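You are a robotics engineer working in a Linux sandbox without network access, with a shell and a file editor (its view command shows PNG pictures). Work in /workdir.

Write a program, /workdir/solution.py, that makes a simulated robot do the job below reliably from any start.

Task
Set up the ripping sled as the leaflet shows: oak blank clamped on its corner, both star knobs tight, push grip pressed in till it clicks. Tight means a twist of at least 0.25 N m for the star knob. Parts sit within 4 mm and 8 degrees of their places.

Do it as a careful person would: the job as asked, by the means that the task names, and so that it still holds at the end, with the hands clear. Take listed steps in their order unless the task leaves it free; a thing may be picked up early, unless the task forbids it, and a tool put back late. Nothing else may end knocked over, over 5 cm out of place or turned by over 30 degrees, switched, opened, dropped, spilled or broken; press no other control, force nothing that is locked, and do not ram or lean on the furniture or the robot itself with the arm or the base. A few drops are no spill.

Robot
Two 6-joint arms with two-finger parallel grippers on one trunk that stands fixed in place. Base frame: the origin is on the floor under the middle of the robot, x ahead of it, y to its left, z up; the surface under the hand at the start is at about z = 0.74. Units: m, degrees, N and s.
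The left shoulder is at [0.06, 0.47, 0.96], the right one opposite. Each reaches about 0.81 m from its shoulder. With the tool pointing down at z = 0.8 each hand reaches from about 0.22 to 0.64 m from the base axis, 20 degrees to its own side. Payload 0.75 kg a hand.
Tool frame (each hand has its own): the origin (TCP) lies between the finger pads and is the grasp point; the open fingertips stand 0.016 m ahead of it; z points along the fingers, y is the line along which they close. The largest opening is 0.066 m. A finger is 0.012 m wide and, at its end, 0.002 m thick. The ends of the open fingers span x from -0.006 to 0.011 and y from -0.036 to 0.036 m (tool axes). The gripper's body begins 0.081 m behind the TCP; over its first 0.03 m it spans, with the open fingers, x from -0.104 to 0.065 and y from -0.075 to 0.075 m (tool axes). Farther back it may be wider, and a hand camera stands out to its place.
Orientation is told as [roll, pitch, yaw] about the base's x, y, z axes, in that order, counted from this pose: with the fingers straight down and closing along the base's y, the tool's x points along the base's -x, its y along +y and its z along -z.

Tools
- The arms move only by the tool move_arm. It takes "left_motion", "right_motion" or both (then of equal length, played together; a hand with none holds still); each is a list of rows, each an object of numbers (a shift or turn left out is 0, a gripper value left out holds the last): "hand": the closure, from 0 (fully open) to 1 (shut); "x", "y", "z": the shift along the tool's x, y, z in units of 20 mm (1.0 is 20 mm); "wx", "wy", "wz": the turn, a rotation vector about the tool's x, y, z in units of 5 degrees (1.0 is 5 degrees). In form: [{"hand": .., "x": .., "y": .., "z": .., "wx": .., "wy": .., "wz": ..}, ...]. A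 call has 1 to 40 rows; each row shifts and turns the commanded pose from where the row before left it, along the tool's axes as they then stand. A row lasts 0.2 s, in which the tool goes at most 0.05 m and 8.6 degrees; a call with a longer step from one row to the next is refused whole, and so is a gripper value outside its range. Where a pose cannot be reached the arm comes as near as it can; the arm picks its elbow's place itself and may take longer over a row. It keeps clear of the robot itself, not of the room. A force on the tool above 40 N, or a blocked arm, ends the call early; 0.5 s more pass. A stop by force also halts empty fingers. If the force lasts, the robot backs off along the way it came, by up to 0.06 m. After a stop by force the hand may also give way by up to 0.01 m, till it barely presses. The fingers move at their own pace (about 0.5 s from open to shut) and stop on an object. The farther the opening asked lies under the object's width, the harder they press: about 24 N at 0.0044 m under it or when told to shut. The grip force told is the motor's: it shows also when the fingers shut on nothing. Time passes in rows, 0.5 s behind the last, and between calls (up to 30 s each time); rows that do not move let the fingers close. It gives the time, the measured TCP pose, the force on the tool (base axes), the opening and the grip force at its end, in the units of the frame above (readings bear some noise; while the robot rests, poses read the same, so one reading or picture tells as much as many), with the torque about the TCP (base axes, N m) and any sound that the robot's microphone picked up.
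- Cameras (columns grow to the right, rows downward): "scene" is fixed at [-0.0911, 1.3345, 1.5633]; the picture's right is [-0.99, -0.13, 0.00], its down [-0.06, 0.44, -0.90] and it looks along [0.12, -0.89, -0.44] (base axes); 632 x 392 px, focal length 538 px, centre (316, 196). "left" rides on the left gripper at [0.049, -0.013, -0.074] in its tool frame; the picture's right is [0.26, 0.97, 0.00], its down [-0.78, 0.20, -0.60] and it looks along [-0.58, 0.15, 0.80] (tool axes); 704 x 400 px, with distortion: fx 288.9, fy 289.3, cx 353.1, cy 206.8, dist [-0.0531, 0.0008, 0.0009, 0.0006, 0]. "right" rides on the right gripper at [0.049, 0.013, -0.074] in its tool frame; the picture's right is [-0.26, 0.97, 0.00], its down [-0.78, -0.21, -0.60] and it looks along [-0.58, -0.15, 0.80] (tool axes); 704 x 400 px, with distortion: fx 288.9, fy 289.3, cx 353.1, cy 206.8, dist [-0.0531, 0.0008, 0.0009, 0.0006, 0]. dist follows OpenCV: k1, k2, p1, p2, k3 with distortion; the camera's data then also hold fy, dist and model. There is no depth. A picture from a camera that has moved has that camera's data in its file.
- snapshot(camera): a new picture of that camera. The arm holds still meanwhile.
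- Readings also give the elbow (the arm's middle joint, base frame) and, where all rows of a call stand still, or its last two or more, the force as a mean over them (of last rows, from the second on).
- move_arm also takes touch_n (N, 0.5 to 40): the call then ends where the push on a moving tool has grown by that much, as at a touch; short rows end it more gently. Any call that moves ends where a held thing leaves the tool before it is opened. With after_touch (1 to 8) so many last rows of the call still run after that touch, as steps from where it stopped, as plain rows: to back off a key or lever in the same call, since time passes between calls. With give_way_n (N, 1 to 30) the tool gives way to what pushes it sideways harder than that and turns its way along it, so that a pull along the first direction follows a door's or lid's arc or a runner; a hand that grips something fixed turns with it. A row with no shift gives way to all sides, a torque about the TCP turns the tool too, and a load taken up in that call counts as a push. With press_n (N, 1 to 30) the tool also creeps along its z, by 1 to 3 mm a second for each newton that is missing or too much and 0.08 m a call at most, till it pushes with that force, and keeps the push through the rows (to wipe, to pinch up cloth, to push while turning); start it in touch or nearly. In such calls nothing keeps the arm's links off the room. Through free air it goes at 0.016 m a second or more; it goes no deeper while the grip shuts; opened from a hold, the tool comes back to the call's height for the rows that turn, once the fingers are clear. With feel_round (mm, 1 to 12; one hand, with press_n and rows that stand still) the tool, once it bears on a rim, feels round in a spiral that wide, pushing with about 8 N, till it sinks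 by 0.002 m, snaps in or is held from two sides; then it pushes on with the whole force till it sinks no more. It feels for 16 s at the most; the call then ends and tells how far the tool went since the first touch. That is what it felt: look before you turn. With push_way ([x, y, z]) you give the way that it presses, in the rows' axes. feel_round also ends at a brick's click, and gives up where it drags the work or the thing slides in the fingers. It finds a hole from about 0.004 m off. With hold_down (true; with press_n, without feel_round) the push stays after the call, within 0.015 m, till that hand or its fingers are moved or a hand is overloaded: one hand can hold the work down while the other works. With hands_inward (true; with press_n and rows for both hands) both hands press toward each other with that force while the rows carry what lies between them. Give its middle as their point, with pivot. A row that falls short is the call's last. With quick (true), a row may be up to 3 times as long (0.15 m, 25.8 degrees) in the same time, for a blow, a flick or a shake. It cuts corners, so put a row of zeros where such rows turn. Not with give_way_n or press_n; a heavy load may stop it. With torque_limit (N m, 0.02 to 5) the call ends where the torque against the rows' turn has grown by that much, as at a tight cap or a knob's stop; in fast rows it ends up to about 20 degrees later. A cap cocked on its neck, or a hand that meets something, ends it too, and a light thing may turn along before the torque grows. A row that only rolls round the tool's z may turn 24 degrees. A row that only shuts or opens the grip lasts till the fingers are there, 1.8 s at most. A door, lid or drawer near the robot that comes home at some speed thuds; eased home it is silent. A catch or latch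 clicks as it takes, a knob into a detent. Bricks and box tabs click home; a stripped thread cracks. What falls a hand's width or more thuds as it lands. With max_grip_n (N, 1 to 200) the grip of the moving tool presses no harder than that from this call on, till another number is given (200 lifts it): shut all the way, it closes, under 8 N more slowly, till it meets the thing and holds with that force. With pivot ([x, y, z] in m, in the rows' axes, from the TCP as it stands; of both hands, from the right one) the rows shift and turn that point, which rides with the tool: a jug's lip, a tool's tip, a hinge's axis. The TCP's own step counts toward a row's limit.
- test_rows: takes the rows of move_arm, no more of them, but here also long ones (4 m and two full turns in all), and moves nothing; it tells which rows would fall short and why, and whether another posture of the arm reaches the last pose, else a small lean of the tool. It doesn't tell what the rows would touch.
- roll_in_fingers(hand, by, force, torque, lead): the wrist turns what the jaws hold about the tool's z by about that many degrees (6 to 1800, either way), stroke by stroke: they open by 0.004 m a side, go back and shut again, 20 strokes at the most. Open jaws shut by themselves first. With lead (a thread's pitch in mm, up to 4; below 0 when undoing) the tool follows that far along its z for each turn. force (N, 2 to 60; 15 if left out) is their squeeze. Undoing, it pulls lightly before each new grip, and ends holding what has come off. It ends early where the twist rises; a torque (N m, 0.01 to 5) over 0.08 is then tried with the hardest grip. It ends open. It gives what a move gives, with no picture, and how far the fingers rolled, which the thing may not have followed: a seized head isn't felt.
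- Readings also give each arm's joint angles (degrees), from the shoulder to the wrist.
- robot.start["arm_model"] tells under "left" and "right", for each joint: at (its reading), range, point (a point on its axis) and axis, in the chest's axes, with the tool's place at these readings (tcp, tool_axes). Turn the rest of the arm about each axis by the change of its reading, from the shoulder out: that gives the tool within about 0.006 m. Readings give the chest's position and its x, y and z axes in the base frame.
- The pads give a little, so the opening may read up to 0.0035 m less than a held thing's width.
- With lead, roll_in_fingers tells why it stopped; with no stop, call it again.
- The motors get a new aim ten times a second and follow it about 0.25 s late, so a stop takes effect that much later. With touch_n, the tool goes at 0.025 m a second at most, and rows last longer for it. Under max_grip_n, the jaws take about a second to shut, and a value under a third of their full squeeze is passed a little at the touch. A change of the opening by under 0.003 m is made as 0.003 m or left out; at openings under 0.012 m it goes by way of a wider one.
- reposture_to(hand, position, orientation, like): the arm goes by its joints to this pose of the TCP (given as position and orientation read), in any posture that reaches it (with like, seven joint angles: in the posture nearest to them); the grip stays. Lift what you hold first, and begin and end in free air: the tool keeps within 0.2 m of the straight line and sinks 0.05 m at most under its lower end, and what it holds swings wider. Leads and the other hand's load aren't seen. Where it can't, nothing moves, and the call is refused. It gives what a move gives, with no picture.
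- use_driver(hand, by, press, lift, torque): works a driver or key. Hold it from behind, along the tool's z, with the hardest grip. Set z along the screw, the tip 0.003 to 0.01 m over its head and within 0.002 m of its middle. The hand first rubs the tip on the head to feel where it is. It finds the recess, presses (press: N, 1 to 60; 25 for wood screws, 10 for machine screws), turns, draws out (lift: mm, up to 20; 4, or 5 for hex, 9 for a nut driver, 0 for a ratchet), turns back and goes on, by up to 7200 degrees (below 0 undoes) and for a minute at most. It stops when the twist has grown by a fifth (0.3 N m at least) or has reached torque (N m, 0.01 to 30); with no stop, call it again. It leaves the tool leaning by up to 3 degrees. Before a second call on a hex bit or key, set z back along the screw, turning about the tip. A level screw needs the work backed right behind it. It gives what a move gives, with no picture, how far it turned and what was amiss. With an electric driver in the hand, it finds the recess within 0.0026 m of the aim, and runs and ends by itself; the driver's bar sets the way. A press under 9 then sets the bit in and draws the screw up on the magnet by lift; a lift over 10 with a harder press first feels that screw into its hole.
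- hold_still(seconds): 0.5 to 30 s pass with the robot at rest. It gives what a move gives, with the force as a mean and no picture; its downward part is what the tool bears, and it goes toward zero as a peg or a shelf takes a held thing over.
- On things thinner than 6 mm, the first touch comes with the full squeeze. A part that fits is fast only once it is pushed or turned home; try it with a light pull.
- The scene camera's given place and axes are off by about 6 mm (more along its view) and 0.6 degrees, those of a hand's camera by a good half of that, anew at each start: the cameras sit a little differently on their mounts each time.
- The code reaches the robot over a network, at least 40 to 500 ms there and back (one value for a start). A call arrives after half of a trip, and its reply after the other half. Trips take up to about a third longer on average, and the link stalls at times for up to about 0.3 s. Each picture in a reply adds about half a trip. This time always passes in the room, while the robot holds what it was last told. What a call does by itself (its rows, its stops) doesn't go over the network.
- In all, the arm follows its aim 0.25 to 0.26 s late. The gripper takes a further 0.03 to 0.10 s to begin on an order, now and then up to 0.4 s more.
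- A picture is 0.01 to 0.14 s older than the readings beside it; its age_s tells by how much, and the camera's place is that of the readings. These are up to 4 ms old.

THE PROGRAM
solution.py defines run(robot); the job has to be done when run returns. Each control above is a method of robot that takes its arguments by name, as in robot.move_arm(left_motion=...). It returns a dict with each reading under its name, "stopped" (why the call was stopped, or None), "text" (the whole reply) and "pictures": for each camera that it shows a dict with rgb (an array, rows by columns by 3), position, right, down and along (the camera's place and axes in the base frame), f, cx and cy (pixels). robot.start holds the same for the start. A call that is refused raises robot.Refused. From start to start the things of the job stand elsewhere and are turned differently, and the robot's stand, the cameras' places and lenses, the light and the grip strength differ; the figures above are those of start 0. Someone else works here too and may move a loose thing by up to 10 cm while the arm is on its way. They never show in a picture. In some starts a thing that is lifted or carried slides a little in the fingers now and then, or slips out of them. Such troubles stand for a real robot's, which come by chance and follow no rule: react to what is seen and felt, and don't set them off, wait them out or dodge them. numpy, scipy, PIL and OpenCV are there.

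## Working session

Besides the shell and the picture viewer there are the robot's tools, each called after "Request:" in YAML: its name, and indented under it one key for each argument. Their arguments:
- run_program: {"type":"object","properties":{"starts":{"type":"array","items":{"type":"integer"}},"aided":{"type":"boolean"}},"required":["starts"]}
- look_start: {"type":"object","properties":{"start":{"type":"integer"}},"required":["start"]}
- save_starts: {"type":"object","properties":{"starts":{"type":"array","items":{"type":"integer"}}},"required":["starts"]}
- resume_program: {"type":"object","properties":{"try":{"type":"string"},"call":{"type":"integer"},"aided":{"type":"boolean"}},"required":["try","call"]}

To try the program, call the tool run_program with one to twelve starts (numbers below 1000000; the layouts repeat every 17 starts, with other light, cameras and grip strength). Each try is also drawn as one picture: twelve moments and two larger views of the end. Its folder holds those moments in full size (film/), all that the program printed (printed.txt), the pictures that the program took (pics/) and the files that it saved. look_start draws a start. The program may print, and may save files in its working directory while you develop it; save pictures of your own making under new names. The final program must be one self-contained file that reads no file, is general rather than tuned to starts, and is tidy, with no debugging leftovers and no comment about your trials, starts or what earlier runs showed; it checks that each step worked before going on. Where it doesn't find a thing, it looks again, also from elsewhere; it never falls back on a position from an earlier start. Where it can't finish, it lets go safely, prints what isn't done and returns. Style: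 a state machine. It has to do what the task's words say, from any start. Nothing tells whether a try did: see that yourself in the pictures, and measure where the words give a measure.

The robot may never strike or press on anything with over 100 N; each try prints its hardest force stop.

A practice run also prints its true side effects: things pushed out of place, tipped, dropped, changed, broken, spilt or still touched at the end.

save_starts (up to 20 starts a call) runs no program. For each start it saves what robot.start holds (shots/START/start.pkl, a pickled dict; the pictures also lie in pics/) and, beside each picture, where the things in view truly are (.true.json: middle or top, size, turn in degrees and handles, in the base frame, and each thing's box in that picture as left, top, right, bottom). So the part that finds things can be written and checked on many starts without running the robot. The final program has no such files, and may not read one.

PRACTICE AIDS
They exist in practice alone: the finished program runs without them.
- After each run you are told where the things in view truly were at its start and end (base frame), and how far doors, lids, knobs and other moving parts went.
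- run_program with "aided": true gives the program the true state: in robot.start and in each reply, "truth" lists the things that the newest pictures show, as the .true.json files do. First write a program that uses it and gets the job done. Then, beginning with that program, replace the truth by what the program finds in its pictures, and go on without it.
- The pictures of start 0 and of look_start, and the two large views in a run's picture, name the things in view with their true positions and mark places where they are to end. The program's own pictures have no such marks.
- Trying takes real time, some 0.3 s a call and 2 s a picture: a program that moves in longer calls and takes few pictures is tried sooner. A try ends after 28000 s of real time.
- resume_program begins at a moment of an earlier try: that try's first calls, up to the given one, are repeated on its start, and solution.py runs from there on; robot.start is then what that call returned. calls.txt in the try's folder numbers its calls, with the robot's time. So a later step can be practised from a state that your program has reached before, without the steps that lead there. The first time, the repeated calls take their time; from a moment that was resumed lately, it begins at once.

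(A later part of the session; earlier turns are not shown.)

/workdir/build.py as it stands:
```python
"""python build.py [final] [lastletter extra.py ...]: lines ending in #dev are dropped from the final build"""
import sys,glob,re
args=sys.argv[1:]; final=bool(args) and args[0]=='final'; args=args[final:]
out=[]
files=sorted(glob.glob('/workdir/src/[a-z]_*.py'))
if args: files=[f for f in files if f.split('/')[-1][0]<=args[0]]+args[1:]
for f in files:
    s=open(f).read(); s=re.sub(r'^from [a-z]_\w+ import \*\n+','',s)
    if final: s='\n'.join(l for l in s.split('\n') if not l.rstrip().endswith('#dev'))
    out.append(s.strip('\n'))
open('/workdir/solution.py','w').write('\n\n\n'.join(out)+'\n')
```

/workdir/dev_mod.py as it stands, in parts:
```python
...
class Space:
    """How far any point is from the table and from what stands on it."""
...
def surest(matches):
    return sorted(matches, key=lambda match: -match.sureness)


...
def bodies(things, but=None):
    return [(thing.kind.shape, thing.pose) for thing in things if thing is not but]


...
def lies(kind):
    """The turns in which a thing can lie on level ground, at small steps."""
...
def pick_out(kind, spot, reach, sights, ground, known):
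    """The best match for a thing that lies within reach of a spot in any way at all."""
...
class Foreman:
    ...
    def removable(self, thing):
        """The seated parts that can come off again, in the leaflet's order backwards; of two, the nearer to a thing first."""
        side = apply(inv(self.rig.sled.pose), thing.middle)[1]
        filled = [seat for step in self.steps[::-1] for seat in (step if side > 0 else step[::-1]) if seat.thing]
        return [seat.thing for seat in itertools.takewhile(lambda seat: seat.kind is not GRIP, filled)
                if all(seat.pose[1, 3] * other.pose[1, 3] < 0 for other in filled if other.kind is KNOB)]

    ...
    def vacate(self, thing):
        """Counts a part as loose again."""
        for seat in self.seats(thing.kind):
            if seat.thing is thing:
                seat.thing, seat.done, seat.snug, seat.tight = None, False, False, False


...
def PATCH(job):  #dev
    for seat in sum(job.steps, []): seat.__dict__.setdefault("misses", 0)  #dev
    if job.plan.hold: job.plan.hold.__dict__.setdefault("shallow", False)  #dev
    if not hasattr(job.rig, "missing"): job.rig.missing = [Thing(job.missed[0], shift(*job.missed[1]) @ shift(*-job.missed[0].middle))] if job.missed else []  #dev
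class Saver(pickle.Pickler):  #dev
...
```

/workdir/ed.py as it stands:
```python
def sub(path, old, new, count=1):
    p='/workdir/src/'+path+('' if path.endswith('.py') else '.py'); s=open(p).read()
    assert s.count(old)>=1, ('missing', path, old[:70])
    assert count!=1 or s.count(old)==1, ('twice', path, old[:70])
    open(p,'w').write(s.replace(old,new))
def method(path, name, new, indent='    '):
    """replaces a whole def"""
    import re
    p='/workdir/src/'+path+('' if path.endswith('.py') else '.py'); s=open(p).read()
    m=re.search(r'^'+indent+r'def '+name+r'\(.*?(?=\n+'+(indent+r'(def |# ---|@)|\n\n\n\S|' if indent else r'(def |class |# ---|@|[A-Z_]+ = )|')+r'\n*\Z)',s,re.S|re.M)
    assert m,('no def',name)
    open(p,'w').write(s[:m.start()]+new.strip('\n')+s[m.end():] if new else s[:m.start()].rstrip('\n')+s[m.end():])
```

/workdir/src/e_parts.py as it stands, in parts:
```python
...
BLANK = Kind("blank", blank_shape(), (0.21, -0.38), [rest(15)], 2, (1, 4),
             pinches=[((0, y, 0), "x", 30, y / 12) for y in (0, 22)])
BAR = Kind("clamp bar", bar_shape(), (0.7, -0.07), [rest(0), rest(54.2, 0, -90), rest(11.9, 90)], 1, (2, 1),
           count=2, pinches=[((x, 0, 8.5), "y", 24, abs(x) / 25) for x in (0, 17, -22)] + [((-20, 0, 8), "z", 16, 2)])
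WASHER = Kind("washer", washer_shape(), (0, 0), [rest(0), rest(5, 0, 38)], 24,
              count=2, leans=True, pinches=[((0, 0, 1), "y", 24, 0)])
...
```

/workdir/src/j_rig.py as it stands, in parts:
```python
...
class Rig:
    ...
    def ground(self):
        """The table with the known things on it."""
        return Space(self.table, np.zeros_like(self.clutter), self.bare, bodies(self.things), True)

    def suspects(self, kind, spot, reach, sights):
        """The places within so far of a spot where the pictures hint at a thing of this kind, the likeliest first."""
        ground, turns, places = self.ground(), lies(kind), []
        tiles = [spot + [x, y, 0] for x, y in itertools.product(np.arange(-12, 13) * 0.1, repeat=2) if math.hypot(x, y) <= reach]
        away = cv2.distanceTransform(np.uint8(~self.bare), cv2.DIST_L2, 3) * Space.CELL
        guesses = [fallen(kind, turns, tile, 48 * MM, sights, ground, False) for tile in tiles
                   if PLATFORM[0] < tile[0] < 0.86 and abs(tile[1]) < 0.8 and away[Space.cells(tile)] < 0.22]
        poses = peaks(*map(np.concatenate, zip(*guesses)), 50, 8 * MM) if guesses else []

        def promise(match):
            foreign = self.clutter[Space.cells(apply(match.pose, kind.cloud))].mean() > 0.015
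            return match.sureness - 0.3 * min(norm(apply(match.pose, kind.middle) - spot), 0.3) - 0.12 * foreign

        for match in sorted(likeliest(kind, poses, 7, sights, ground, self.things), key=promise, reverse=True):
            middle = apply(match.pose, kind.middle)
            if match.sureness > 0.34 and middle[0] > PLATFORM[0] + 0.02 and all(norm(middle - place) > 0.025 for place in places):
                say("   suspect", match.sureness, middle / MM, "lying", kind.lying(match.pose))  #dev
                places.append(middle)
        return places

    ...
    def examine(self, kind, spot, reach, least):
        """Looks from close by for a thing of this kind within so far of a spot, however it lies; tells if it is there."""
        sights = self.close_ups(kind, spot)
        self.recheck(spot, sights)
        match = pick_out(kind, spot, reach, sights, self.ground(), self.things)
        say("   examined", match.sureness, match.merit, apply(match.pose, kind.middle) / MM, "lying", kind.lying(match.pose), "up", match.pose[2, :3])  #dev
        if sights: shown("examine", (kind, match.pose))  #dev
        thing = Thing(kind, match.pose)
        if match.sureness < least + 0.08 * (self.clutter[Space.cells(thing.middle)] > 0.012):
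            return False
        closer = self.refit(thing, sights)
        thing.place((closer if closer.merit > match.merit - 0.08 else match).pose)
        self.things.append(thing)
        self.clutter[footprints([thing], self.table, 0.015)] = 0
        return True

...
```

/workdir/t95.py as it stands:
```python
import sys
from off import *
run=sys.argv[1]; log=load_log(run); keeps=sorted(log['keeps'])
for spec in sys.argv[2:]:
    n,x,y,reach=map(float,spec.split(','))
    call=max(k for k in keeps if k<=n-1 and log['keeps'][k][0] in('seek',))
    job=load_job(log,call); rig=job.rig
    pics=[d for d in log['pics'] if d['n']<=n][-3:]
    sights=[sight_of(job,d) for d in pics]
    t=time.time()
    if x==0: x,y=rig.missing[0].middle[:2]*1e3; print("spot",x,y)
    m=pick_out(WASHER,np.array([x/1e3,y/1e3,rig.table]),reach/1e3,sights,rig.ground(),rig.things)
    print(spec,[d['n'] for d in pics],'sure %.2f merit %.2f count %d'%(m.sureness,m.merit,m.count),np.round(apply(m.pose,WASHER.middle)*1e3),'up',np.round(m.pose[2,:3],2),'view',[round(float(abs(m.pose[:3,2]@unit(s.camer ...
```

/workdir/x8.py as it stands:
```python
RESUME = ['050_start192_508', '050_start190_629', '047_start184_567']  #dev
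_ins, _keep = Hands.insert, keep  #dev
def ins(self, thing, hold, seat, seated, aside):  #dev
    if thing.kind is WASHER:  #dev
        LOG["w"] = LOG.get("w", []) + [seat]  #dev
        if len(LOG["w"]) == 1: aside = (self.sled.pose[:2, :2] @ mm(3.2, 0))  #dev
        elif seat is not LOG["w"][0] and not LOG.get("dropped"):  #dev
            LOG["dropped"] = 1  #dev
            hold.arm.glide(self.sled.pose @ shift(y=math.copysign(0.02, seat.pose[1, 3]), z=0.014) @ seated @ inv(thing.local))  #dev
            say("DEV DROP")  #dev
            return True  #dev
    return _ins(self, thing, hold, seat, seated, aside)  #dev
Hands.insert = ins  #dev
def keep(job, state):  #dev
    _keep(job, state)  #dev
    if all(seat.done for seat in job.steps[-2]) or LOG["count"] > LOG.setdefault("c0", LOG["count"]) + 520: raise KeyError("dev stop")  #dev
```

View /workdir/v/a.png

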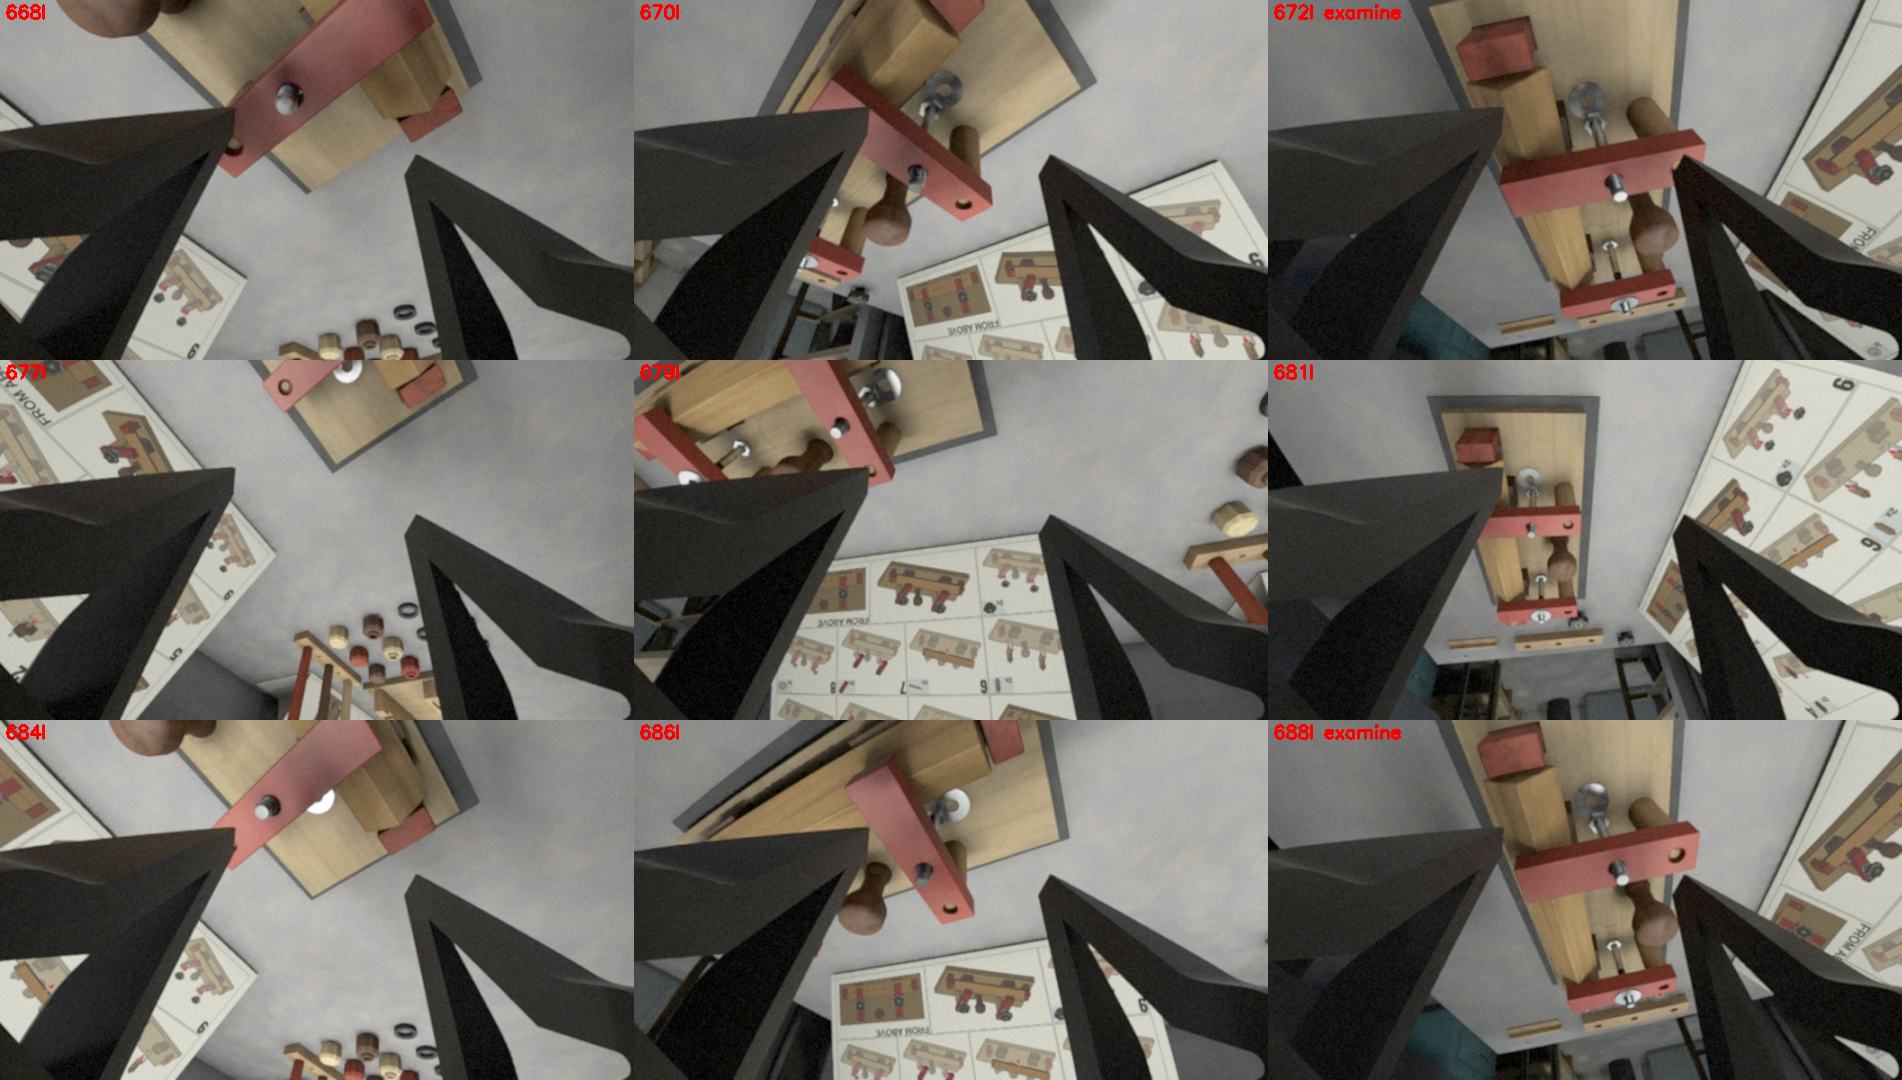

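View /workdir/v/b.png

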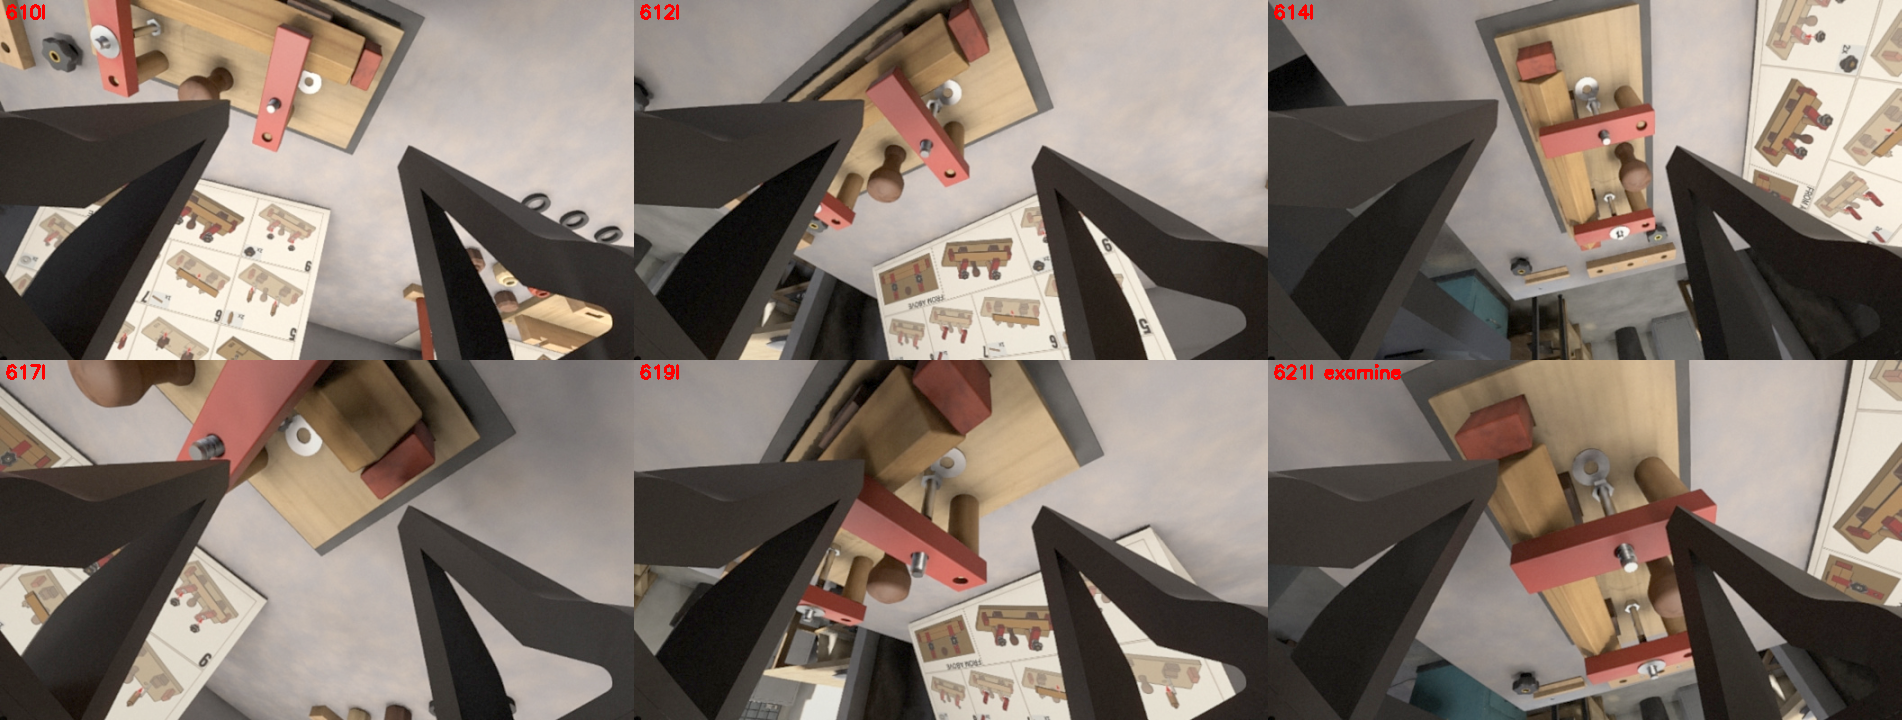

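```bash
cd /workdir; cat src/i_plan.py; cat src/g_space.py
```

```text
from h_find import *


# ---------------------------------------------------------------- grasps and plans

SLACK = 8 * MM
PITCH = 1.25 * MM
GAZE = unit([-0.55, 0, 1])
CORNERS = np.vstack([skin(spans, 1000) for spans in GRIPPER_BOXES]) * MM


class Seat:
    """A part's place on the sled, the part in it, if any, and whether all is done there.

    depth: how far down the part goes into it; ease: the height at which the hand lets go; sweep: through how many
    of the part's equal turns the hand has to turn it after that.
    """

    def __init__(self, kind, x, y, z, depth, ease=2, sweep=0, roll=0):
        self.kind, self.depth, self.ease, self.sweep = kind, depth * MM, ease * MM, sweep
        self.pose = frame(rot_y(roll * DEG), mm(x, y, z))
        self.thing, self.done, self.misses = None, False, 0
        self.turned, self.stroke, self.snug, self.tight = 0.0, None, False, False

    @property
    def height(self):
        """How far a knob still has to be screwed down."""
        return self.ease - PITCH * self.turned / (2 * math.pi)


class Hold:
    """A grasp of one arm: the tool's pose in the part's frame, the part's width there, and the cost so far.

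    shallow: the fingertips are set on what the part lies on before they shut.
    """

    def __init__(self, arm, kind, grasp, width, cost):
        self.arm, self.kind, self.grasp, self.width, self.cost = arm, kind, grasp, width, cost
        self.shut, self.least = grasp, width
        self.shallow = kind is WASHER and self.overhang(grasp) < -MM
        self.widest = np.abs(apply(inv(grasp), kind.cloud)[:, 1]).max() < width / 2 + 2 * MM or kind is BAR

    @staticmethod
    def overhang(grasp):
        """How much lower than the part's foot the fingertips reach."""
        return -apply(grasp, FINGER_TIP * MM)[:, 2].min()

    def way_out(self, tools):
        """The way that the open hand leaves the part: straight up where the part lets it, else along the fingers."""
        return np.where(self.widest & (np.abs(tools[..., 2:3, 1]) < 0.3), UP, -tools[..., :3, 2])


def span(points):
    """The least opening at which the fingers keep clear of points in the tool's frame; infinite if the palm doesn't."""
    x, y, z = points.T / MM
    x0, x1, flare = (np.interp(-z, -FINGER_SECTIONS[:, 0], column) for column in FINGER_SECTIONS[:, 1:4].T)
    return 2 * MM * (np.abs(y) - flare)[(z < 16) & (x > x0) & (x < x1)].max(initial=0) if z.min() > -60 else np.inf


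def edge_grasps(tilt):
    """Further grasps of a washer at one tilt: nearer to the pads' edges, and by their lower corners alone."""
    R, corner = rot_y(tilt) @ DOWN, np.clip(tilt / (30 * DEG), -0.8, 0.8) * -4.85 * MM
    origins = [(UP * MM - R @ (PAD + mm(aside, 0, short)), demerit)
               for aside, short, demerit in ((0, 1, 1.5), (0, 2, 4), (-3, 0, 2), (3, 0, 2), (-5.5, 0, 8), (5.5, 0, 8))]
    origins.append(((-R[0] @ [TIP_X + corner, 0, TIP], 0, (1.6 - (FINGER_TIP @ R[2]).min()) * MM), 4 + (tilt / (8 * DEG)) ** 2))
    return [(frame(R, origin), 24 * MM, demerit) for origin, demerit in origins]


@functools.lru_cache(None)
def grasps(kind):
    """The grasps all round each of the kind's pinches, with their widths and demerits."""
    found = [grasp for tilt in range(-60, 61, 6) for grasp in edge_grasps(tilt * DEG)] if kind is WASHER else []
    points = kind.shape.cloud(32)
    for point, axis, width, demerit in kind.pinches:
        across = {"x": rot_z(90 * DEG), "y": np.eye(3), "z": rot_x(90 * DEG)}[axis]
        for flip, angle in itertools.product(circle(2), circle(60)):
            R = across @ rot_y(angle) @ DOWN @ rot_z(flip)
            grasp = frame(R, mm(*point) - R @ PAD)
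            cloud = apply(inv(grasp), points)
            if (0 < span(cloud) <= (width + 1.6) * MM
                    and all(np.abs(kind.alike @ grasp - other).max((1, 2)).min() > 5e-4 for other, _, _ in found)):
                found.append((grasp, width * MM, demerit))
    return found


def poise(hold, table, tools):
    """How awkward the tool's tilt is at these poses; infinite where it is too flat, or meets the table or the platform."""
    tips = np.vstack(on_fingers(FINGER_TIP, hold.width + SLACK))
    ahead, high = (tools[:, k, :3] @ CORNERS.T + tools[:, k, 3:] for k in (0, 2))
    low = np.minimum((tools[:, 2, :3] @ tips.T).min(1) + tools[:, 2, 3], high.min(1) - BODY_MARGIN)
    fine = (tools[:, 2, 2] < -0.42) & (low > table + 0.8 * MM) & ((ahead > PLATFORM[0]) | (high > PLATFORM[1])).all(1)
    tilt = np.arccos(-tools[:, 2, 2].clip(-1, 1))
    return np.where(fine, (tilt / (32 * DEG)) ** 2 + np.maximum(0.8 + tools[:, 2, :3] @ GAZE, 0), np.inf)


def strain(hold, space, tools, rise, rough=False):
    """How awkward it is to take up or set down a part with the tool at these poses; infinite where it won't do.

    The part goes straight up or down by rise. A rough reckoning doesn't heed what stands on the table.
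    """
    flat = tools.reshape(-1, 4, 4)
    cost, poised = np.full(len(flat), np.inf), poise(hold, space.table, flat)
    at = np.flatnonzero(poised < np.inf)
    if not len(at):
        return cost.reshape(tools.shape[:-2])
    ways = np.repeat(flat[at][None], 3, 0)
    ways[1, :, :3, 3] += 0.035 * hold.way_out(flat[at])
    ways[2, :, 2, 3] += rise
    q, spare = hold.arm.joints(ways)
    spare, room = spare.min(0), hold.arm.room(q).min(0)
    ok = (spare > 5 * MM) & (room > 10 * DEG) & (np.ptp(q, axis=0).max(-1) < 1)
    at, ways = at[ok], ways[:, ok]
    cost[at] = poised[at] + 4 * np.maximum(1 - spare[ok] / 0.025, 0) ** 2 + 3 * np.maximum(1 - room[ok] / (28 * DEG), 0) ** 2
    if len(at) and not rough:
        steps = [ways[0] + share * (ways[k] - ways[0]) for k, share in ((0, 0), (1, 0.3), (1, 0.7), (2, 0.3), (2, 1))]
        clear = space.gripper(np.array(steps), hold.width + SLACK).min(0)
        between = space.clear(ways[0], np.vstack(on_fingers(FINGER_SKIN[FINGER_SKIN[:, 2] < 0], max(hold.least - SLACK, 0))))
        cost[at] += np.where((clear > 0.7 * MM) & (between > 0), 5 * np.maximum(1 - clear / (7 * MM), 0) ** 2, np.inf)
    return cost.reshape(tools.shape[:-2])


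def throughout(arm, tools, costs, count):
    """For each of the tool's poses round a circle, the worst cost of turning on through so many more without a jerk."""
    q = arm.joints(tools)[0]
    smooth = np.abs(np.roll(q, -1, -2) - q).max(-1) < 2.5 * 2 * math.pi / costs.shape[-1]
    legs = np.where(smooth, np.maximum(costs, np.roll(costs, -1, -1)), np.inf)
    return np.max([np.roll(legs, -k, -1) for k in range(count)], 0)


class Plan:
    """A part, its hold, the pose at which to let go of it, the seat there if any, and the cost of the whole way."""

    def __init__(self, thing=None, hold=None, target=None, seat=None, cost=np.inf):
        self.thing, self.hold, self.target, self.seat, self.cost = thing, hold, target, seat, cost


def cheapest(plans):
    return min(plans, key=lambda plan: plan.cost, default=Plan())


class Planner:
    """Plans a part's way to a seat: at once if one hand can do it, else by a stop on the way."""

    LIFT = 0.045

    def __init__(self, arms, space, sled, thing, toll=0):
        self.arms, self.space, self.sled, self.thing, self.kind, self.toll = arms, space, sled, thing, thing.kind, toll

    def reach(self, hold, poses, seat=None, rough=False):
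        """For each pose of the part: the hold's cost with the strain there, and the best of the equal turns."""
        turns = self.kind.as_good[::-1]
        tools = poses[:, None] @ turns @ hold.shut
        costs = strain(hold, self.space, tools, seat.depth - seat.ease + 0.02 if seat else self.LIFT, rough)
        if self.kind is WASHER and not seat and self.thing.carrier not in self.arms:
            costs[~self.frees(hold, tools, poses[:, None, 2, 3])] = np.inf
        if self.kind is WASHER and seat:
            costs += max(hold.overhang(hold.shut) / MM - 5, 0) ** 2
        if seat and seat.sweep:
            costs = throughout(hold.arm, tools, costs, seat.sweep)
        return hold.cost + costs.min(1), turns[costs.argmin(1)]

    def frees(self, hold, tools, levels):
        """Whether the fingers get a washer at these levels off what it lies on: set on that, or else without catching it."""
        if hold.shallow:
            tips = on_fingers(FINGER_TIP, hold.width + 1.5 * SLACK)
            return self.space.bears(tools, tips[0], levels - 3 * MM) | self.space.bears(tools, tips[1], levels - 3 * MM)
        return self.space.clear(tools, np.vstack(on_fingers(FINGER_TIP, hold.width - SLACK / 2))) > 0

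    def over(self, seat):
        return shift(z=seat.ease) @ self.sled @ seat.pose

    def holds(self, seat=None, shunned=()):
        """All ways to take the part where it is, or to hold it in a seat; those like one that failed cost more."""
        pose, found = self.over(seat) if seat else self.thing.pose, []
        for arm in self.arms:
            for grasp, width, demerit in grasps(self.kind):
                (cost,), (turn,) = self.reach(Hold(arm, self.kind, grasp, width, demerit), pose[None], seat)
                if cost < np.inf:
                    found.append(Hold(arm, self.kind, turn @ grasp, width, cost))
        if not found and not seat:
            found = self.skewed()
        for hold, failed in itertools.product(found, shunned):
            hold.cost += 2.0 * (norm(gap(pose @ hold.grasp, failed) / [1, 1, 1, 30, 30, 30]) < 0.012)
        return sorted(found, key=lambda hold: hold.cost)

    def skewed(self):
        """Ways to take a part that is hard to reach: short of its middle, or askew so that the fingers turn it as they shut."""
        pose, options = self.thing.pose, []
        swept = np.vstack([apply(shift(z=-z) @ pose, self.kind.cloud[::2]) for z in mm(0, 6, 12, 24)])
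        yaws, leans, backs, rises = np.array(list(itertools.product(
            np.radians(range(-48, 49, 8)), np.radians([-9, 0, 9]), mm(0, 5, 10, 14), mm(0, 3.5)))).T
        turns = np.array([frame(rot_z(yaw) @ rot_x(lean)) for yaw, lean in zip(yaws, leans)])
        for grasp, width, demerit in grasps(self.kind):
            tools, costs = pose @ self.kind.alike @ grasp, demerit + 6 * abs(yaws) + 12 * abs(leans) + 400 * (backs + rises)
            for tool in tools[(tools[:, 2, 2] < -0.5) & (np.abs(tools[:, 2, 1]) < 0.13)]:
                pad = frame(rot_z(heading(tool[:3, 1]) - 90 * DEG), apply(tool, PAD))
                shut = np.repeat(tool[None], len(backs), 0)
                shut[:, :3, 3] -= backs[:, None] * tool[:3, 2] * [1, 1, 0] - rises[:, None] * UP
                askew = pad @ turns @ inv(pad) @ shut
                for arm in self.arms:
                    rough = costs + strain(Hold(arm, self.kind, grasp, width, 0), self.space, askew, self.LIFT, True)
                    options += [(rough[k], costs[k], arm, askew[k], shut[k], width) for k in np.flatnonzero(rough < np.inf)]
        found = []
        for _, cost, arm, askew, shut, width in sorted(options, key=lambda option: option[0])[:3000]:
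            wide = max(span(apply(inv(askew), swept)), width) if len(found) < 24 else np.inf
            if wide < OPEN - SLACK and span(apply(shift(z=2 * MM) @ inv(shut) @ pose, self.kind.cloud)) > 0.8 * width:
                hold = Hold(arm, self.kind, inv(pose) @ askew, wide, cost)
                hold.widest, hold.shut, hold.least = True, inv(pose) @ shut, width
                hold.cost += strain(hold, self.space, askew, self.LIFT)
                found += [hold] if hold.cost < np.inf else []
        return found

    def direct(self, holds, seat):
        best = Plan()
        for hold in holds:
            if hold.cost < best.cost:
                (cost,), (turn,) = self.reach(hold, self.over(seat)[None], seat)
                if cost < best.cost:
                    best = Plan(self.thing, hold, self.sled @ seat.pose @ turn, seat, cost)
        return best

    def stops(self, way):
        """The poses in which the part could be set down this way on free spots of the table, and their demerits."""
        cells = tuple(np.argwhere(self.space.open[::10, ::10] > 0.016).T * 10)
        spots = np.array([shift(x, y, self.space.table) for x, y in zip(Space.X[cells], Space.Y[cells])]).reshape(-1, 1, 4, 4)
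        upright = abs(way[2, 2]) > 0.99
        yaws = [0] if upright and len(self.kind.as_good) >= 24 else circle(24)[:24 // (self.kind.turns if upright else 1)]
        turned = np.array([frame(rot_z(yaw)) @ shift(*-apply(way, self.kind.middle)[:2]) @ way for yaw in yaws])
        poses = (spots @ turned).reshape(-1, 4, 4)
        room = self.space.room(poses, self.kind.cloud[::9])
        return poses[room > 10 * MM], 3 * np.maximum(1 - room[room > 10 * MM] / 0.035, 0)

    def fitness(self, hold, way):
        """A hold's cost together with its least awkwardness when the part lies this way."""
        poses = shift(x=0.5, z=self.space.table) @ way @ self.kind.as_good
        return hold.cost + poise(hold, self.space.table, poses @ hold.shut).min()

    def fittest(self, holds, way):
        """The holds that best suit the part when it lies this way."""
        costs = np.array([self.fitness(hold, way) for hold in holds])
        return [holds[k] for k in np.argsort(costs)[:24] if costs[k] < np.inf]

    def righting(self):
        """The holds with which the part could go on to a further stop, in its usual rest."""
        holds = [Hold(arm, self.kind, *grasp) for arm in self.arms for grasp in grasps(self.kind)]
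        for hold in holds:
            hold.cost = 14 + self.fitness(hold, self.kind.rests[0])
        return holds

    def detour(self, poses, number):
        """A guess at what is left to do from poses of this rest that no hand can take the part to its seat from."""
        return 25 + 20 * number + 40 * np.max([np.linalg.norm(poses[..., :3, 3] - arm.shoulder, axis=-1) for arm in self.arms], 0)

    def by_stop(self, holds, ends, number):
        """The best way by a stop in one of the part's rests; failing that, a stop that eases the way."""
        way, pose = self.kind.rests[number], self.thing.pose
        holds, ends, (poses, demerits) = self.fittest(holds, way), self.fittest(ends, way), self.stops(way)
        if not holds or not len(poses):
            return Plan()
        ends += self.fittest(self.righting(), way) if number else []
        demerits += 2 + 2 * number + (4 if self.kind in (POST, WASHER) else 0)
        detour = self.detour(poses, number)
        if self.thing.carrier not in self.arms:
            detour[detour > self.detour(pose, self.kind.lying(pose)) - 2] = np.inf

        def costs(chosen, rough):
            down = [self.reach(hold, poses[chosen], rough=rough) for hold in holds]
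            onward = [self.reach(hold, poses[chosen], rough=rough)[0] for hold in ends]
            return np.array([cost for cost, _ in down]) + np.min(onward + [detour[chosen]], 0) + demerits[chosen], down

        order, best = np.argsort(costs(np.arange(len(poses)), True)[0].min(0)), Plan()
        for chosen in (order[:30], order[30:200:5], order[200:2000:50]):
            if len(chosen) and best.cost > 15:
                total, down = costs(chosen, False)
                h, k = np.unravel_index(total.argmin(), total.shape)
                best = cheapest([best, Plan(self.thing, holds[h], poses[chosen[k]] @ down[h][1][k], None, total[h, k])])
        return best

    def indirect(self, holds, seat):
        """The best way by a stop on the table."""
        ends, best = self.holds(seat), Plan()
        for number in range(1 if self.kind is WASHER else len(self.kind.rests)):
            if best.cost > 4 + 2 * number:
                best = cheapest([best, self.by_stop(holds, ends, number)])
        return best

    def way(self, holds, seat):
        """The best way; one by a stop has to be better by the toll."""
        plan = self.direct(holds, seat)
        other = Plan() if plan.cost < 7 + self.toll else self.indirect(holds, seat)
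        return other if other.cost + self.toll < plan.cost else plan

    def stroke(self, seat, shunned):
        """The hold with which to start the best clockwise stroke round a knob in its seat, and the stroke's angle."""
        pose, turns = self.sled @ seat.pose, np.array([frame(rot_z(-a)) for a in circle(36)])
        strokes = []
        for arm, (grasp, width, _) in itertools.product(self.arms, grasps(self.kind)):
            tools = pose @ turns @ grasp
            costs = strain(Hold(arm, self.kind, grasp, width, 0), self.space, tools, 0.02)
            for failed in shunned:
                costs += 2.0 * (np.linalg.norm(tools - failed, axis=(1, 2)) < 0.4)
            for count in (4, 6, 9, 12, 15, 18, 24):
                worst = throughout(arm, tools, costs, count) + 40 / count
                strokes.append((Hold(arm, self.kind, turns[worst.argmin()] @ grasp, width, worst.min()), count * 10 * DEG))
        hold, angle = min(strokes, key=lambda stroke: stroke[0].cost)
        if hold.cost == np.inf:
            raise Trouble(f"no hand can turn the {self.kind.name}")
        return hold, angle


class Foreman:
    """Settles which part is moved next, and where to."""

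    def __init__(self, rig, steps):
        self.rig, self.steps = rig, steps
        self.shunned, self.prospects, self.stops = [], {}, collections.Counter()

    def seats(self, kind):
        return next(step for step in self.steps if step[0].kind is kind)

    def loose(self, kind):
        seated = [seat.thing for step in self.steps for seat in step]
        return [thing for thing in self.rig.things if thing.kind is kind and thing not in seated]

    def astray(self, thing):
        """Whether a loose part lies on the sled."""
        return (np.abs(apply(inv(self.rig.sled.pose), thing.middle)[:2]) < mm(65, 150)).all()

    def planner(self, thing, gone=(), ghosts=()):
        """A planner for a thing, as if some things were gone and some seats were filled."""
        sled = self.rig.sled.pose
        space = self.rig.chart([thing, *gone], [(seat.kind.shape, sled @ seat.pose) for seat in ghosts])
        return Planner(self.rig.arms, space, sled, thing, 2 * self.stops[thing.kind])

    def before(self, step):
        return [seat for earlier in self.steps[:self.steps.index(step)] for seat in earlier if not seat.thing]

    def next_move(self, seats):
        """The plan to follow next, given the seats whose turn it is; None if there is none."""
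        due = self.loose(seats[0].kind)
        return (self.rescue() or self.unblock([thing for thing in due if not self.planner(thing, due).holds()])
                or self.deliver(seats) or self.unblock(due))

    def rescue(self):
        """A plan to move a later part now, or what is in its way, if the parts before it would put it out of reach."""
        for step in self.steps:
            ghosts = self.before(step)
            for thing in self.loose(step[0].kind) if ghosts else ():
                fresh = thing not in self.prospects
                if fresh:
                    gone = [other for seat in ghosts for other in self.loose(seat.kind)]
                    holds = self.planner(thing, gone, ghosts + step[:2 * len(step) - 2]).holds()
                    self.prospects[thing] = holds[0].cost if holds and not self.astray(thing) else np.inf
                prospect, plan = self.prospects[thing], Plan()
                holds = self.planner(thing).holds(shunned=self.shunned) if prospect > 8 else []
                if holds and holds[0].cost < max(prospect - 3, 2 * prospect - 13):
                    planner = self.planner(thing, ghosts=ghosts)
                    plan = cheapest(planner.indirect(holds, seat) for seat in step)
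                elif fresh and prospect == np.inf:
                    plan = self.unblock([thing]) or plan
                if plan.cost < 20 + prospect:
                    say("rescue", thing.kind.name, float(prospect), float(plan.cost))  #dev
                    del self.prospects[thing]
                    self.prospects.pop(plan.thing, None)
                    return plan
        return None

    def deliver(self, seats):
        """The plan that best gets a loose part on its way to one of these seats, with an eye to its twin."""
        plans = {}
        for thing in self.loose(seats[0].kind):
            planner = self.planner(thing)
            holds = planner.holds(shunned=self.shunned)
            plans.update({(thing, seat): (planner, holds, planner.direct(holds, seat)) for seat in seats})

        def cost(pair):
            rest = sum(min(plans[other][2].cost, 12) for other in plans if not set(other) & set(pair))
            far = norm(pair[0].middle - apply(self.rig.sled.pose, pair[1].pose[:3, 3]))
            return min(plans[pair][2].cost, 12) + 0.99 * rest + 0.01 * far - 24 * self.astray(pair[0])

        for thing, seat in sorted(plans, key=cost):
            planner, holds, _ = plans[thing, seat]
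            plan = planner.way(holds, seat)
            if plan.hold:
                return plan
        return None

    def removable(self, thing):
        """The seated parts that can come off again, in the leaflet's order backwards; of two, the nearer to a thing first."""
        side = apply(inv(self.rig.sled.pose), thing.middle)[1]
        filled = [seat for step in self.steps[::-1] for seat in (step if side > 0 else step[::-1]) if seat.thing]
        return [seat.thing for seat in itertools.takewhile(lambda seat: seat.kind is not GRIP, filled)
                if all(seat.pose[1, 3] * other.pose[1, 3] < 0 for other in filled if other.kind is KNOB)]

    def unblock(self, things):
        """A plan to move another part that keeps the hands from one of these: a loose one, or else one that is seated."""
        for thing in [thing for thing in things if not self.planner(thing).holds()]:
            loose = [other for step in self.steps for other in self.loose(step[0].kind) if other is not thing]
            nearest = sorted(loose, key=lambda other: norm(other.middle - thing.middle))[:5]
            for gone in [[other] for other in nearest] + list(itertools.accumulate([part] for part in self.removable(thing))):
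                holds, other = self.planner(thing, gone).holds(), gone[0]
                if holds:
                    hand = [(box_shape(200, 200, 3), shift(*(thing.pose @ holds[0].grasp)[:2, 3], self.rig.table))]
                    planner = Planner(self.rig.arms, self.rig.chart([other], hand), self.rig.sled.pose, other)
                    plan = planner.indirect(self.planner(other).holds(shunned=self.shunned), self.seats(other.kind)[0])
                    if plan.hold:
                        self.vacate(other)
                        return plan
        return None

    def vacate(self, thing):
        """Counts a part as loose again."""
        for seat in self.seats(thing.kind):
            if seat.thing is thing:
                seat.thing, seat.done, seat.snug, seat.tight = None, False, False, False
from f_arm import *


# ---------------------------------------------------------------- free space

GRIPPER_BOXES = [((-25, 25), (-75, 75), (-108, -81)), ((25, 66), (-30, 30), (-100, -68)),
                 ((-106, -25), (-24, 24), (-150, -98)), ((-30, 30), (-32, 32), (-215, -108))]
# A finger's sections: z, then its span in x and its span out from the pad.
FINGER_SECTIONS = np.array([(16, -1.3, 8.4, 0, 2.3), (-34, -19.5, 19, 5, 24), (-50, -25, 28, 6.5, 28), (-81, -25, 22, 8, 32)])


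def skin(spans, spacing):
    """Points on the faces of a box."""
    axes = [np.linspace(a, b, max(2, round((b - a) / spacing) + 1)) for a, b in spans]
    grid = np.stack(np.meshgrid(*axes), -1).reshape(-1, 3)
    return grid[np.isclose(grid[:, :, None], np.array(spans)[None]).any((1, 2))]


def finger_skin():
    """Points all over a finger, in millimetres; toward its root they keep a margin round it."""
    rings = []
    for z in np.r_[16, 12, 8:-76:-6]:
        x0, x1, y0, y1 = (np.interp(-z, -FINGER_SECTIONS[:, 0], column) for column in FINGER_SECTIONS[:, 1:].T)
        margin = np.interp(-z, (-12, 30), (0, 2.5))
        ring = skin(((x0 - margin, x1 + margin), (y0, y1 + margin), (z - 100, z + 100)), 5.5)
        rings.append(ring[ring[:, 2] == np.unique(ring[:, 2])[1]] * [1, 1, 0] + [0, 0, z])
    return np.vstack(rings)


def gripper_shape():
    """The gripper and its nearly shut fingers, with room to spare."""
    shape = Shape(20 * MM)
    for x, y, z in np.array(GRIPPER_BOXES + [((-25, 28), (-40, 40), (-81, -20)), ((-5, 10), (-18, 18), (-20, 6))]) * MM:
        outline = rectangle(np.ptp(x) + 0.02, np.ptp(y) + 0.02, x.mean(), y.mean())
        shape.cage(outline, z[0] - 0.01, z[1] + 0.01)
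        shape.solid(prism_planes(outline, z[0] - 0.01, z[1] + 0.01))
    return shape


GRIPPER = gripper_shape()
BODY_SKIN = np.vstack([skin(spans, 13) for spans in GRIPPER_BOXES]) * MM
BODY_MARGIN = 5 * MM
FINGER_SKIN = finger_skin()
FINGER_TIP = FINGER_SKIN[FINGER_SKIN[:, 2] == 16]
# The front edge of the platform that the arms stand on, with room to spare: its x and z.
PLATFORM = (0.178, 0.85)


def solid_span(planes, x, y):
    """How low and how high a convex solid reaches over these spots; beside it, infinity and minus infinity."""
    room = planes[:, 3] - x[..., None] * planes[:, 0] - y[..., None] * planes[:, 1]
    slope = np.where(np.abs(planes[:, 2]) < 1e-6, 1e-6, planes[:, 2])
    top = np.where(slope > 0, room / slope, np.inf).min(-1)
    bottom = np.where(slope < 0, room / slope, -np.inf).max(-1)
    return np.where(top > bottom, bottom, np.inf), np.where(top > bottom, top, -np.inf)


class Space:
    """How far any point is from the table and from what stands on it."""

    CELL = 2.5 * MM
    LAYER = 3 * MM
    CORNER = np.array([0.0, -0.8])
    X, Y = np.meshgrid(np.arange(400) * CELL + CORNER[0], np.arange(640) * CELL + CORNER[1], indexing="ij")
    FAR = 0.04

    def __init__(self, table, clutter, bare, bodies, hollow=False):
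        self.table = table
        self.heights = np.maximum(clutter, np.float32((self.X < PLATFORM[0]) * (PLATFORM[1] - table)))
        for shape, pose in bodies:
            self.stamp(self.heights, shape, shift(z=-table) @ pose, hollow)
        self.open = cv2.distanceTransform(np.uint8(bare & (self.heights < MM)), cv2.DIST_L2, 3) * self.CELL
        self.levels = np.r_[np.arange(40) * self.LAYER, 0.12 + np.arange(16) * 4 * self.LAYER]
        self.distance = np.empty((len(self.levels),) + self.X.shape, np.float16)
        below = np.zeros(self.X.shape, np.float32)
        for k, level in enumerate(self.levels):
            beside = cv2.distanceTransform((self.heights < level).astype(np.uint8), cv2.DIST_L2, 3) * self.CELL
            rise = level - self.levels[max(k - 1, 0)]
            below = np.minimum(np.minimum(np.maximum(beside - self.CELL / 2, 0), below + rise), self.FAR)
            self.distance[k] = below

    @classmethod
    def cells(cls, points):
        index = np.rint((points[..., :2] - cls.CORNER) / cls.CELL).astype(np.intp)
        return np.clip(index[..., 0], 0, cls.X.shape[0] - 1), np.clip(index[..., 1], 0, cls.X.shape[1] - 1)

    @classmethod
    def stamp(cls, heights, shape, pose, hollow=False):
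        rows, cols = cls.cells(apply(pose, shape.cloud()))
        area = np.s_[max(rows.min() - 8, 0):rows.max() + 9, max(cols.min() - 8, 0):cols.max() + 9]
        for planes, cavities in shape.solids:
            placed = moved_planes(planes, pose)
            placed[:, 3] += 0.6 * MM * (1 - np.abs(placed[:, 2]))
            tops = solid_span(placed, cls.X[area], cls.Y[area])[1]
            for cavity in cavities if hollow else ():
                low, high = solid_span(moved_planes(cavity, pose), cls.X[area], cls.Y[area])
                tops = np.where(high > tops, np.minimum(low, tops), tops)
            heights[area] = np.maximum(heights[area], tops)

    def clear(self, poses, points):
        """For each pose, the least distance of these points of it from anything; below zero within something."""
        where = np.float32(points) @ np.float32(poses[..., :3, :3]).swapaxes(-1, -2) + np.float32(poses[..., None, :3, 3])
        rows, cols = self.cells(where)
        z = where[..., 2] - self.table
        layer = np.clip(np.searchsorted(self.levels, z) - 1, 0, len(self.levels) - 1)
        over = z - self.heights[rows, cols]
        return np.minimum(self.distance[layer, rows, cols] + self.LAYER / 2, over).min(-1)

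    def bears(self, poses, points, levels):
        """For each pose, whether there is ground at its level, or above it, under all of these points of it."""
        where = points @ poses[..., :3, :3].swapaxes(-1, -2) + poses[..., None, :3, 3]
        return self.heights[self.cells(where)].min(-1) + self.table > levels

    def room(self, poses, points):
        """For each pose, how much bare table there is all round under these points of it."""
        return self.open[self.cells(points @ poses[:, :3, :3].swapaxes(1, 2) + poses[:, None, :3, 3])].min(1)

    def gripper(self, poses, width):
        """The fingers' clearance, or what the body's counts for, whose place is less sure."""
        fingers = self.clear(poses, np.vstack(on_fingers(FINGER_SKIN, width)))
        return np.minimum(fingers, 0.6 * (self.clear(poses, BODY_SKIN) - BODY_MARGIN))
```

```bash
cd /workdir; cat > e2.py <<'EOF'
from ed import *
method('j_rig','ground','''    def ground(self, under=False):
        """The table with the known things on it, or with all but those that a washer can get under."""
        things = [thing for thing in self.things if not (under and thing.kind in (BAR, BLANK) and thing.carrier)]
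        return Space(self.table, np.zeros_like(self.clutter), self.bare, bodies(things), True)
''')
sub('j_rig',"ground, turns, places = self.ground(), lies(kind), []","ground, turns, places = self.ground(kind is WASHER), lies(kind), []")
sub('j_rig',"""        match = pick_out(kind, spot, reach, sights, self.ground(), self.things)
""","""        match = surest(pick_out(kind, spot, reach, sights, self.ground(under), self.things)
                       for under in {False, kind is WASHER})[0]
""")
sub('i_plan','''    """Settles which part is moved next, and where to."""

''','''    """Settles which part is moved next, and where to."""

    MOST_REMOVALS = 8

''')
sub('i_plan',"self.shunned, self.prospects, self.stops = [], {}, collections.Counter()\n","self.shunned, self.prospects, self.stops, self.removals = [], {}, collections.Counter(), 0\n")
sub('i_plan',"""            for gone in [[other] for other in nearest] + list(itertools.accumulate([part] for part in self.removable(thing))):
""","""            seated = self.removable(thing) if self.removals < self.MOST_REMOVALS else []
            for gone in [[other] for other in nearest] + list(itertools.accumulate([part] for part in seated)):
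""")
sub('i_plan',"""                        self.vacate(other)
                        return plan""","""                        self.vacate(other)
                        self.removals += other in seated
                        return plan""")
sub('z_dev','''    for seat in sum(job.steps, []): seat.__dict__.setdefault("misses", 0)  #dev
''','''    for seat in sum(job.steps, []): seat.__dict__.setdefault("misses", 0)  #dev
    job.foreman.__dict__.setdefault("removals", 0)  #dev
''')
EOF
./py e2.py; sed -i 's|rig.ground(),rig.things)|rig.ground(True),rig.things)|' t95.py; (./py t95.py 052_start184 672,0,0,72 688,495,110,28 695,0,0,72 > v/o1.txt 2>&1 &) ; ./py t95.py 051_start192 621,0,0,72; sleep 22; cat v/o1.txt; grep -iE "truly" runs/05[12]*/printed.txt | cut -c1-200
```

```text
spot 502.1958637491477 5.004707352870618
621,0,0,72 [617, 619, 621] sure 0.46 merit 0.53 count 129 [498.   2. 766.] up [ 0.1 -0.  -1. ] view [0.89, 0.83, 0.95] 12s
spot 499.0531664157807 112.01344927572448
672,0,0,72 [668, 670, 672] sure 0.45 merit 0.50 count 115 [496. 108. 762.] up [-0.1 -0.1 -1. ] view [0.94, 0.92, 0.94] 12s
688,495,110,28 [684, 686, 688] sure 0.64 merit 0.70 count 107 [495. 110. 763.] up [ 0.1  0.2 -1. ] view [0.98, 0.88, 0.85] 6s
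spot 562.1788821526536 142.79453081083832
695,0,0,72 [691, 693, 695] sure 0.39 merit 0.50 count 39 [495. 110. 763.] up [-0.   0.1 -1. ] view [0.96, 0.76, 0.72] 8s
```

```bash
cd /workdir; cat mkres.py; ./py mkres.py 047_start184:567 -- "$(cat extra_w.txt)"; grep -n "^RESUME" solution.py; ls runs | grep 184
```

```text
"""mkres.py RUN:call[:state] ... [-- extra code] -> x8.py, builds solution.py"""
import sys,pickle,os,re,subprocess
os.makedirs('v/ck',exist_ok=True); names=[]; args=sys.argv[1:]; extra=''
if '--' in args: extra=args[-1]; args=args[:args.index('--')]
for a in args:
    run,call,*state=a.split(':'); call=int(call); name=f'{run}_{call}'; names.append(name)
    log=pickle.load(open(f'runs/{run}/log.pkl','rb')); st,data=log['keeps'][call]
    line=[l for l in log['text'] if re.match(rf'\[{call}\] [A-Z_]+ t \d+',l)][-1]
    pickle.dump(dict(clutter=log['clutter'],bare=log['bare'],call=call,state=state[0] if state else st,data=data,clock=float(line.split()[-1])),open(f'v/ck/{name}.pkl','wb')); print(name,st,line)
open('x8.py','w').write(f'RESUME = {names}  #dev\n{extra}\n')
subprocess.run(['python','build.py','z','x8.py'])
047_start184_567 fetch [567] FETCH t 987
2941:RESUME = None  #dev
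2986:RESUME = ['047_start184_567']  #dev
047_start184
052_start184
```

Request:
resume_program:
  try: "047_start184"
  call: 567

```text
start 184: the program ran to its end; ended at 1133 s after 90 calls; force stops 0; side effects: none; picture: runs/053_start184/film.png
truly, at the start (base frame, m): vee block middle [0.328, 0.41, 0.755], turned 152.0 degrees; end stop middle [0.393, 0.001, 0.766], turned 3.0 degrees; heel post middle [0.285, 0.012, 0.777], turned -85.0 degrees; clamp bar middle [0.628, 0.088, 0.748], turned 2.0 degrees; washer middle [0.322, -0.26, 0.753], turned -90.0 degrees; vee block middle [0.487, 0.302, 0.755], turned 115.0 degrees; end stop middle [0.406, 0.301, 0.766], turned -177.0 degrees; heel post middle [0.448, -0.186, 0.777], turned -110.0 degrees; clamp bar middle [0.716, 0.315, 0.748], turned 141.0 degrees; washer middle [0.366, -0.262, 0.753], turned -89.0 degrees; short oak blank middle [0.341, -0.026, 0.755], turned -94.0 degrees; star knob middle [0.559, -0.186, 0.751], turned -74.0 degrees; star knob middle [0.665, -0.277, 0.751], turned 133.0 degrees; push grip middle [0.619, -0.162, 0.755], turned 157.0 degrees; ripping sled middle [0.492, 0.025, 0.79], turned -90.0 degrees; rubber ring middle [0.538, 0.432, 0.744], turned -90.0 degrees
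truly, at the end (base frame, m): vee block middle [0.459, 0.095, 0.768], turned -90.0 degrees; end stop middle [0.458, -0.104, 0.773], turned 89.0 degrees; heel post middle [0.535, 0.094, 0.785], turned 124.0 degrees; clamp bar middle [0.497, 0.095, 0.818], turned -90.0 degrees; vee block middle [0.458, -0.045, 0.768], turned -90.0 degrees; end stop middle [0.459, 0.154, 0.773], turned -90.0 degrees; heel post middle [0.534, -0.046, 0.785], turned 39.0 degrees; clamp bar middle [0.496, -0.046, 0.818], turned -90.0 degrees; washer middle [0.501, 0.095, 0.827], turned 142.0 degrees; short oak blank middle [0.459, 0.025, 0.79], turned -90.0 degrees; push grip middle [0.529, 0.024, 0.787], turned -146.0 degrees; ripping sled middle [0.491, 0.025, 0.79], turned -90.0 degrees; leaflet middle [0.789, 0.021, 0.873], turned -95.0 degrees; rubber ring middle [0.538, 0.432, 0.744], turned -90.0 degrees; rubber ring middle [0.538, 0.5, 0.744], turned -90.0 degrees; rubber ring middle [0.538, 0.568, 0.744], turned -90.0 degrees
[591]    NOT IN [5.  0.6 8.5] [-5.2 -6.5 -0.2] enough 6.50
[628] TROUBLE the right arm is kept from its way 
[657] END cpu 8 t 1133[657] CRASH Traceback (most recent call last):
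  File "solution.py", line 2977, in debug
    job.run(state)  #dev
    ~~~~~~~^^^^^^^
  File "solution.py", line 2691, in run
    keep(self, state)  #dev
    ~~~~^^^^^^^^^^^^^
  File "solution.py", line 3001, in keep
    if all(seat.done for seat in job.steps[-2]) or LOG["count"] > LOG.setdefault("c0", LOG["count"]) + 520: raise KeyError("dev stop")  #dev
                                                                                                            ^^^^^^^^^^^^^^^^^^^^^^^^^^
KeyError: 'dev stop'
```

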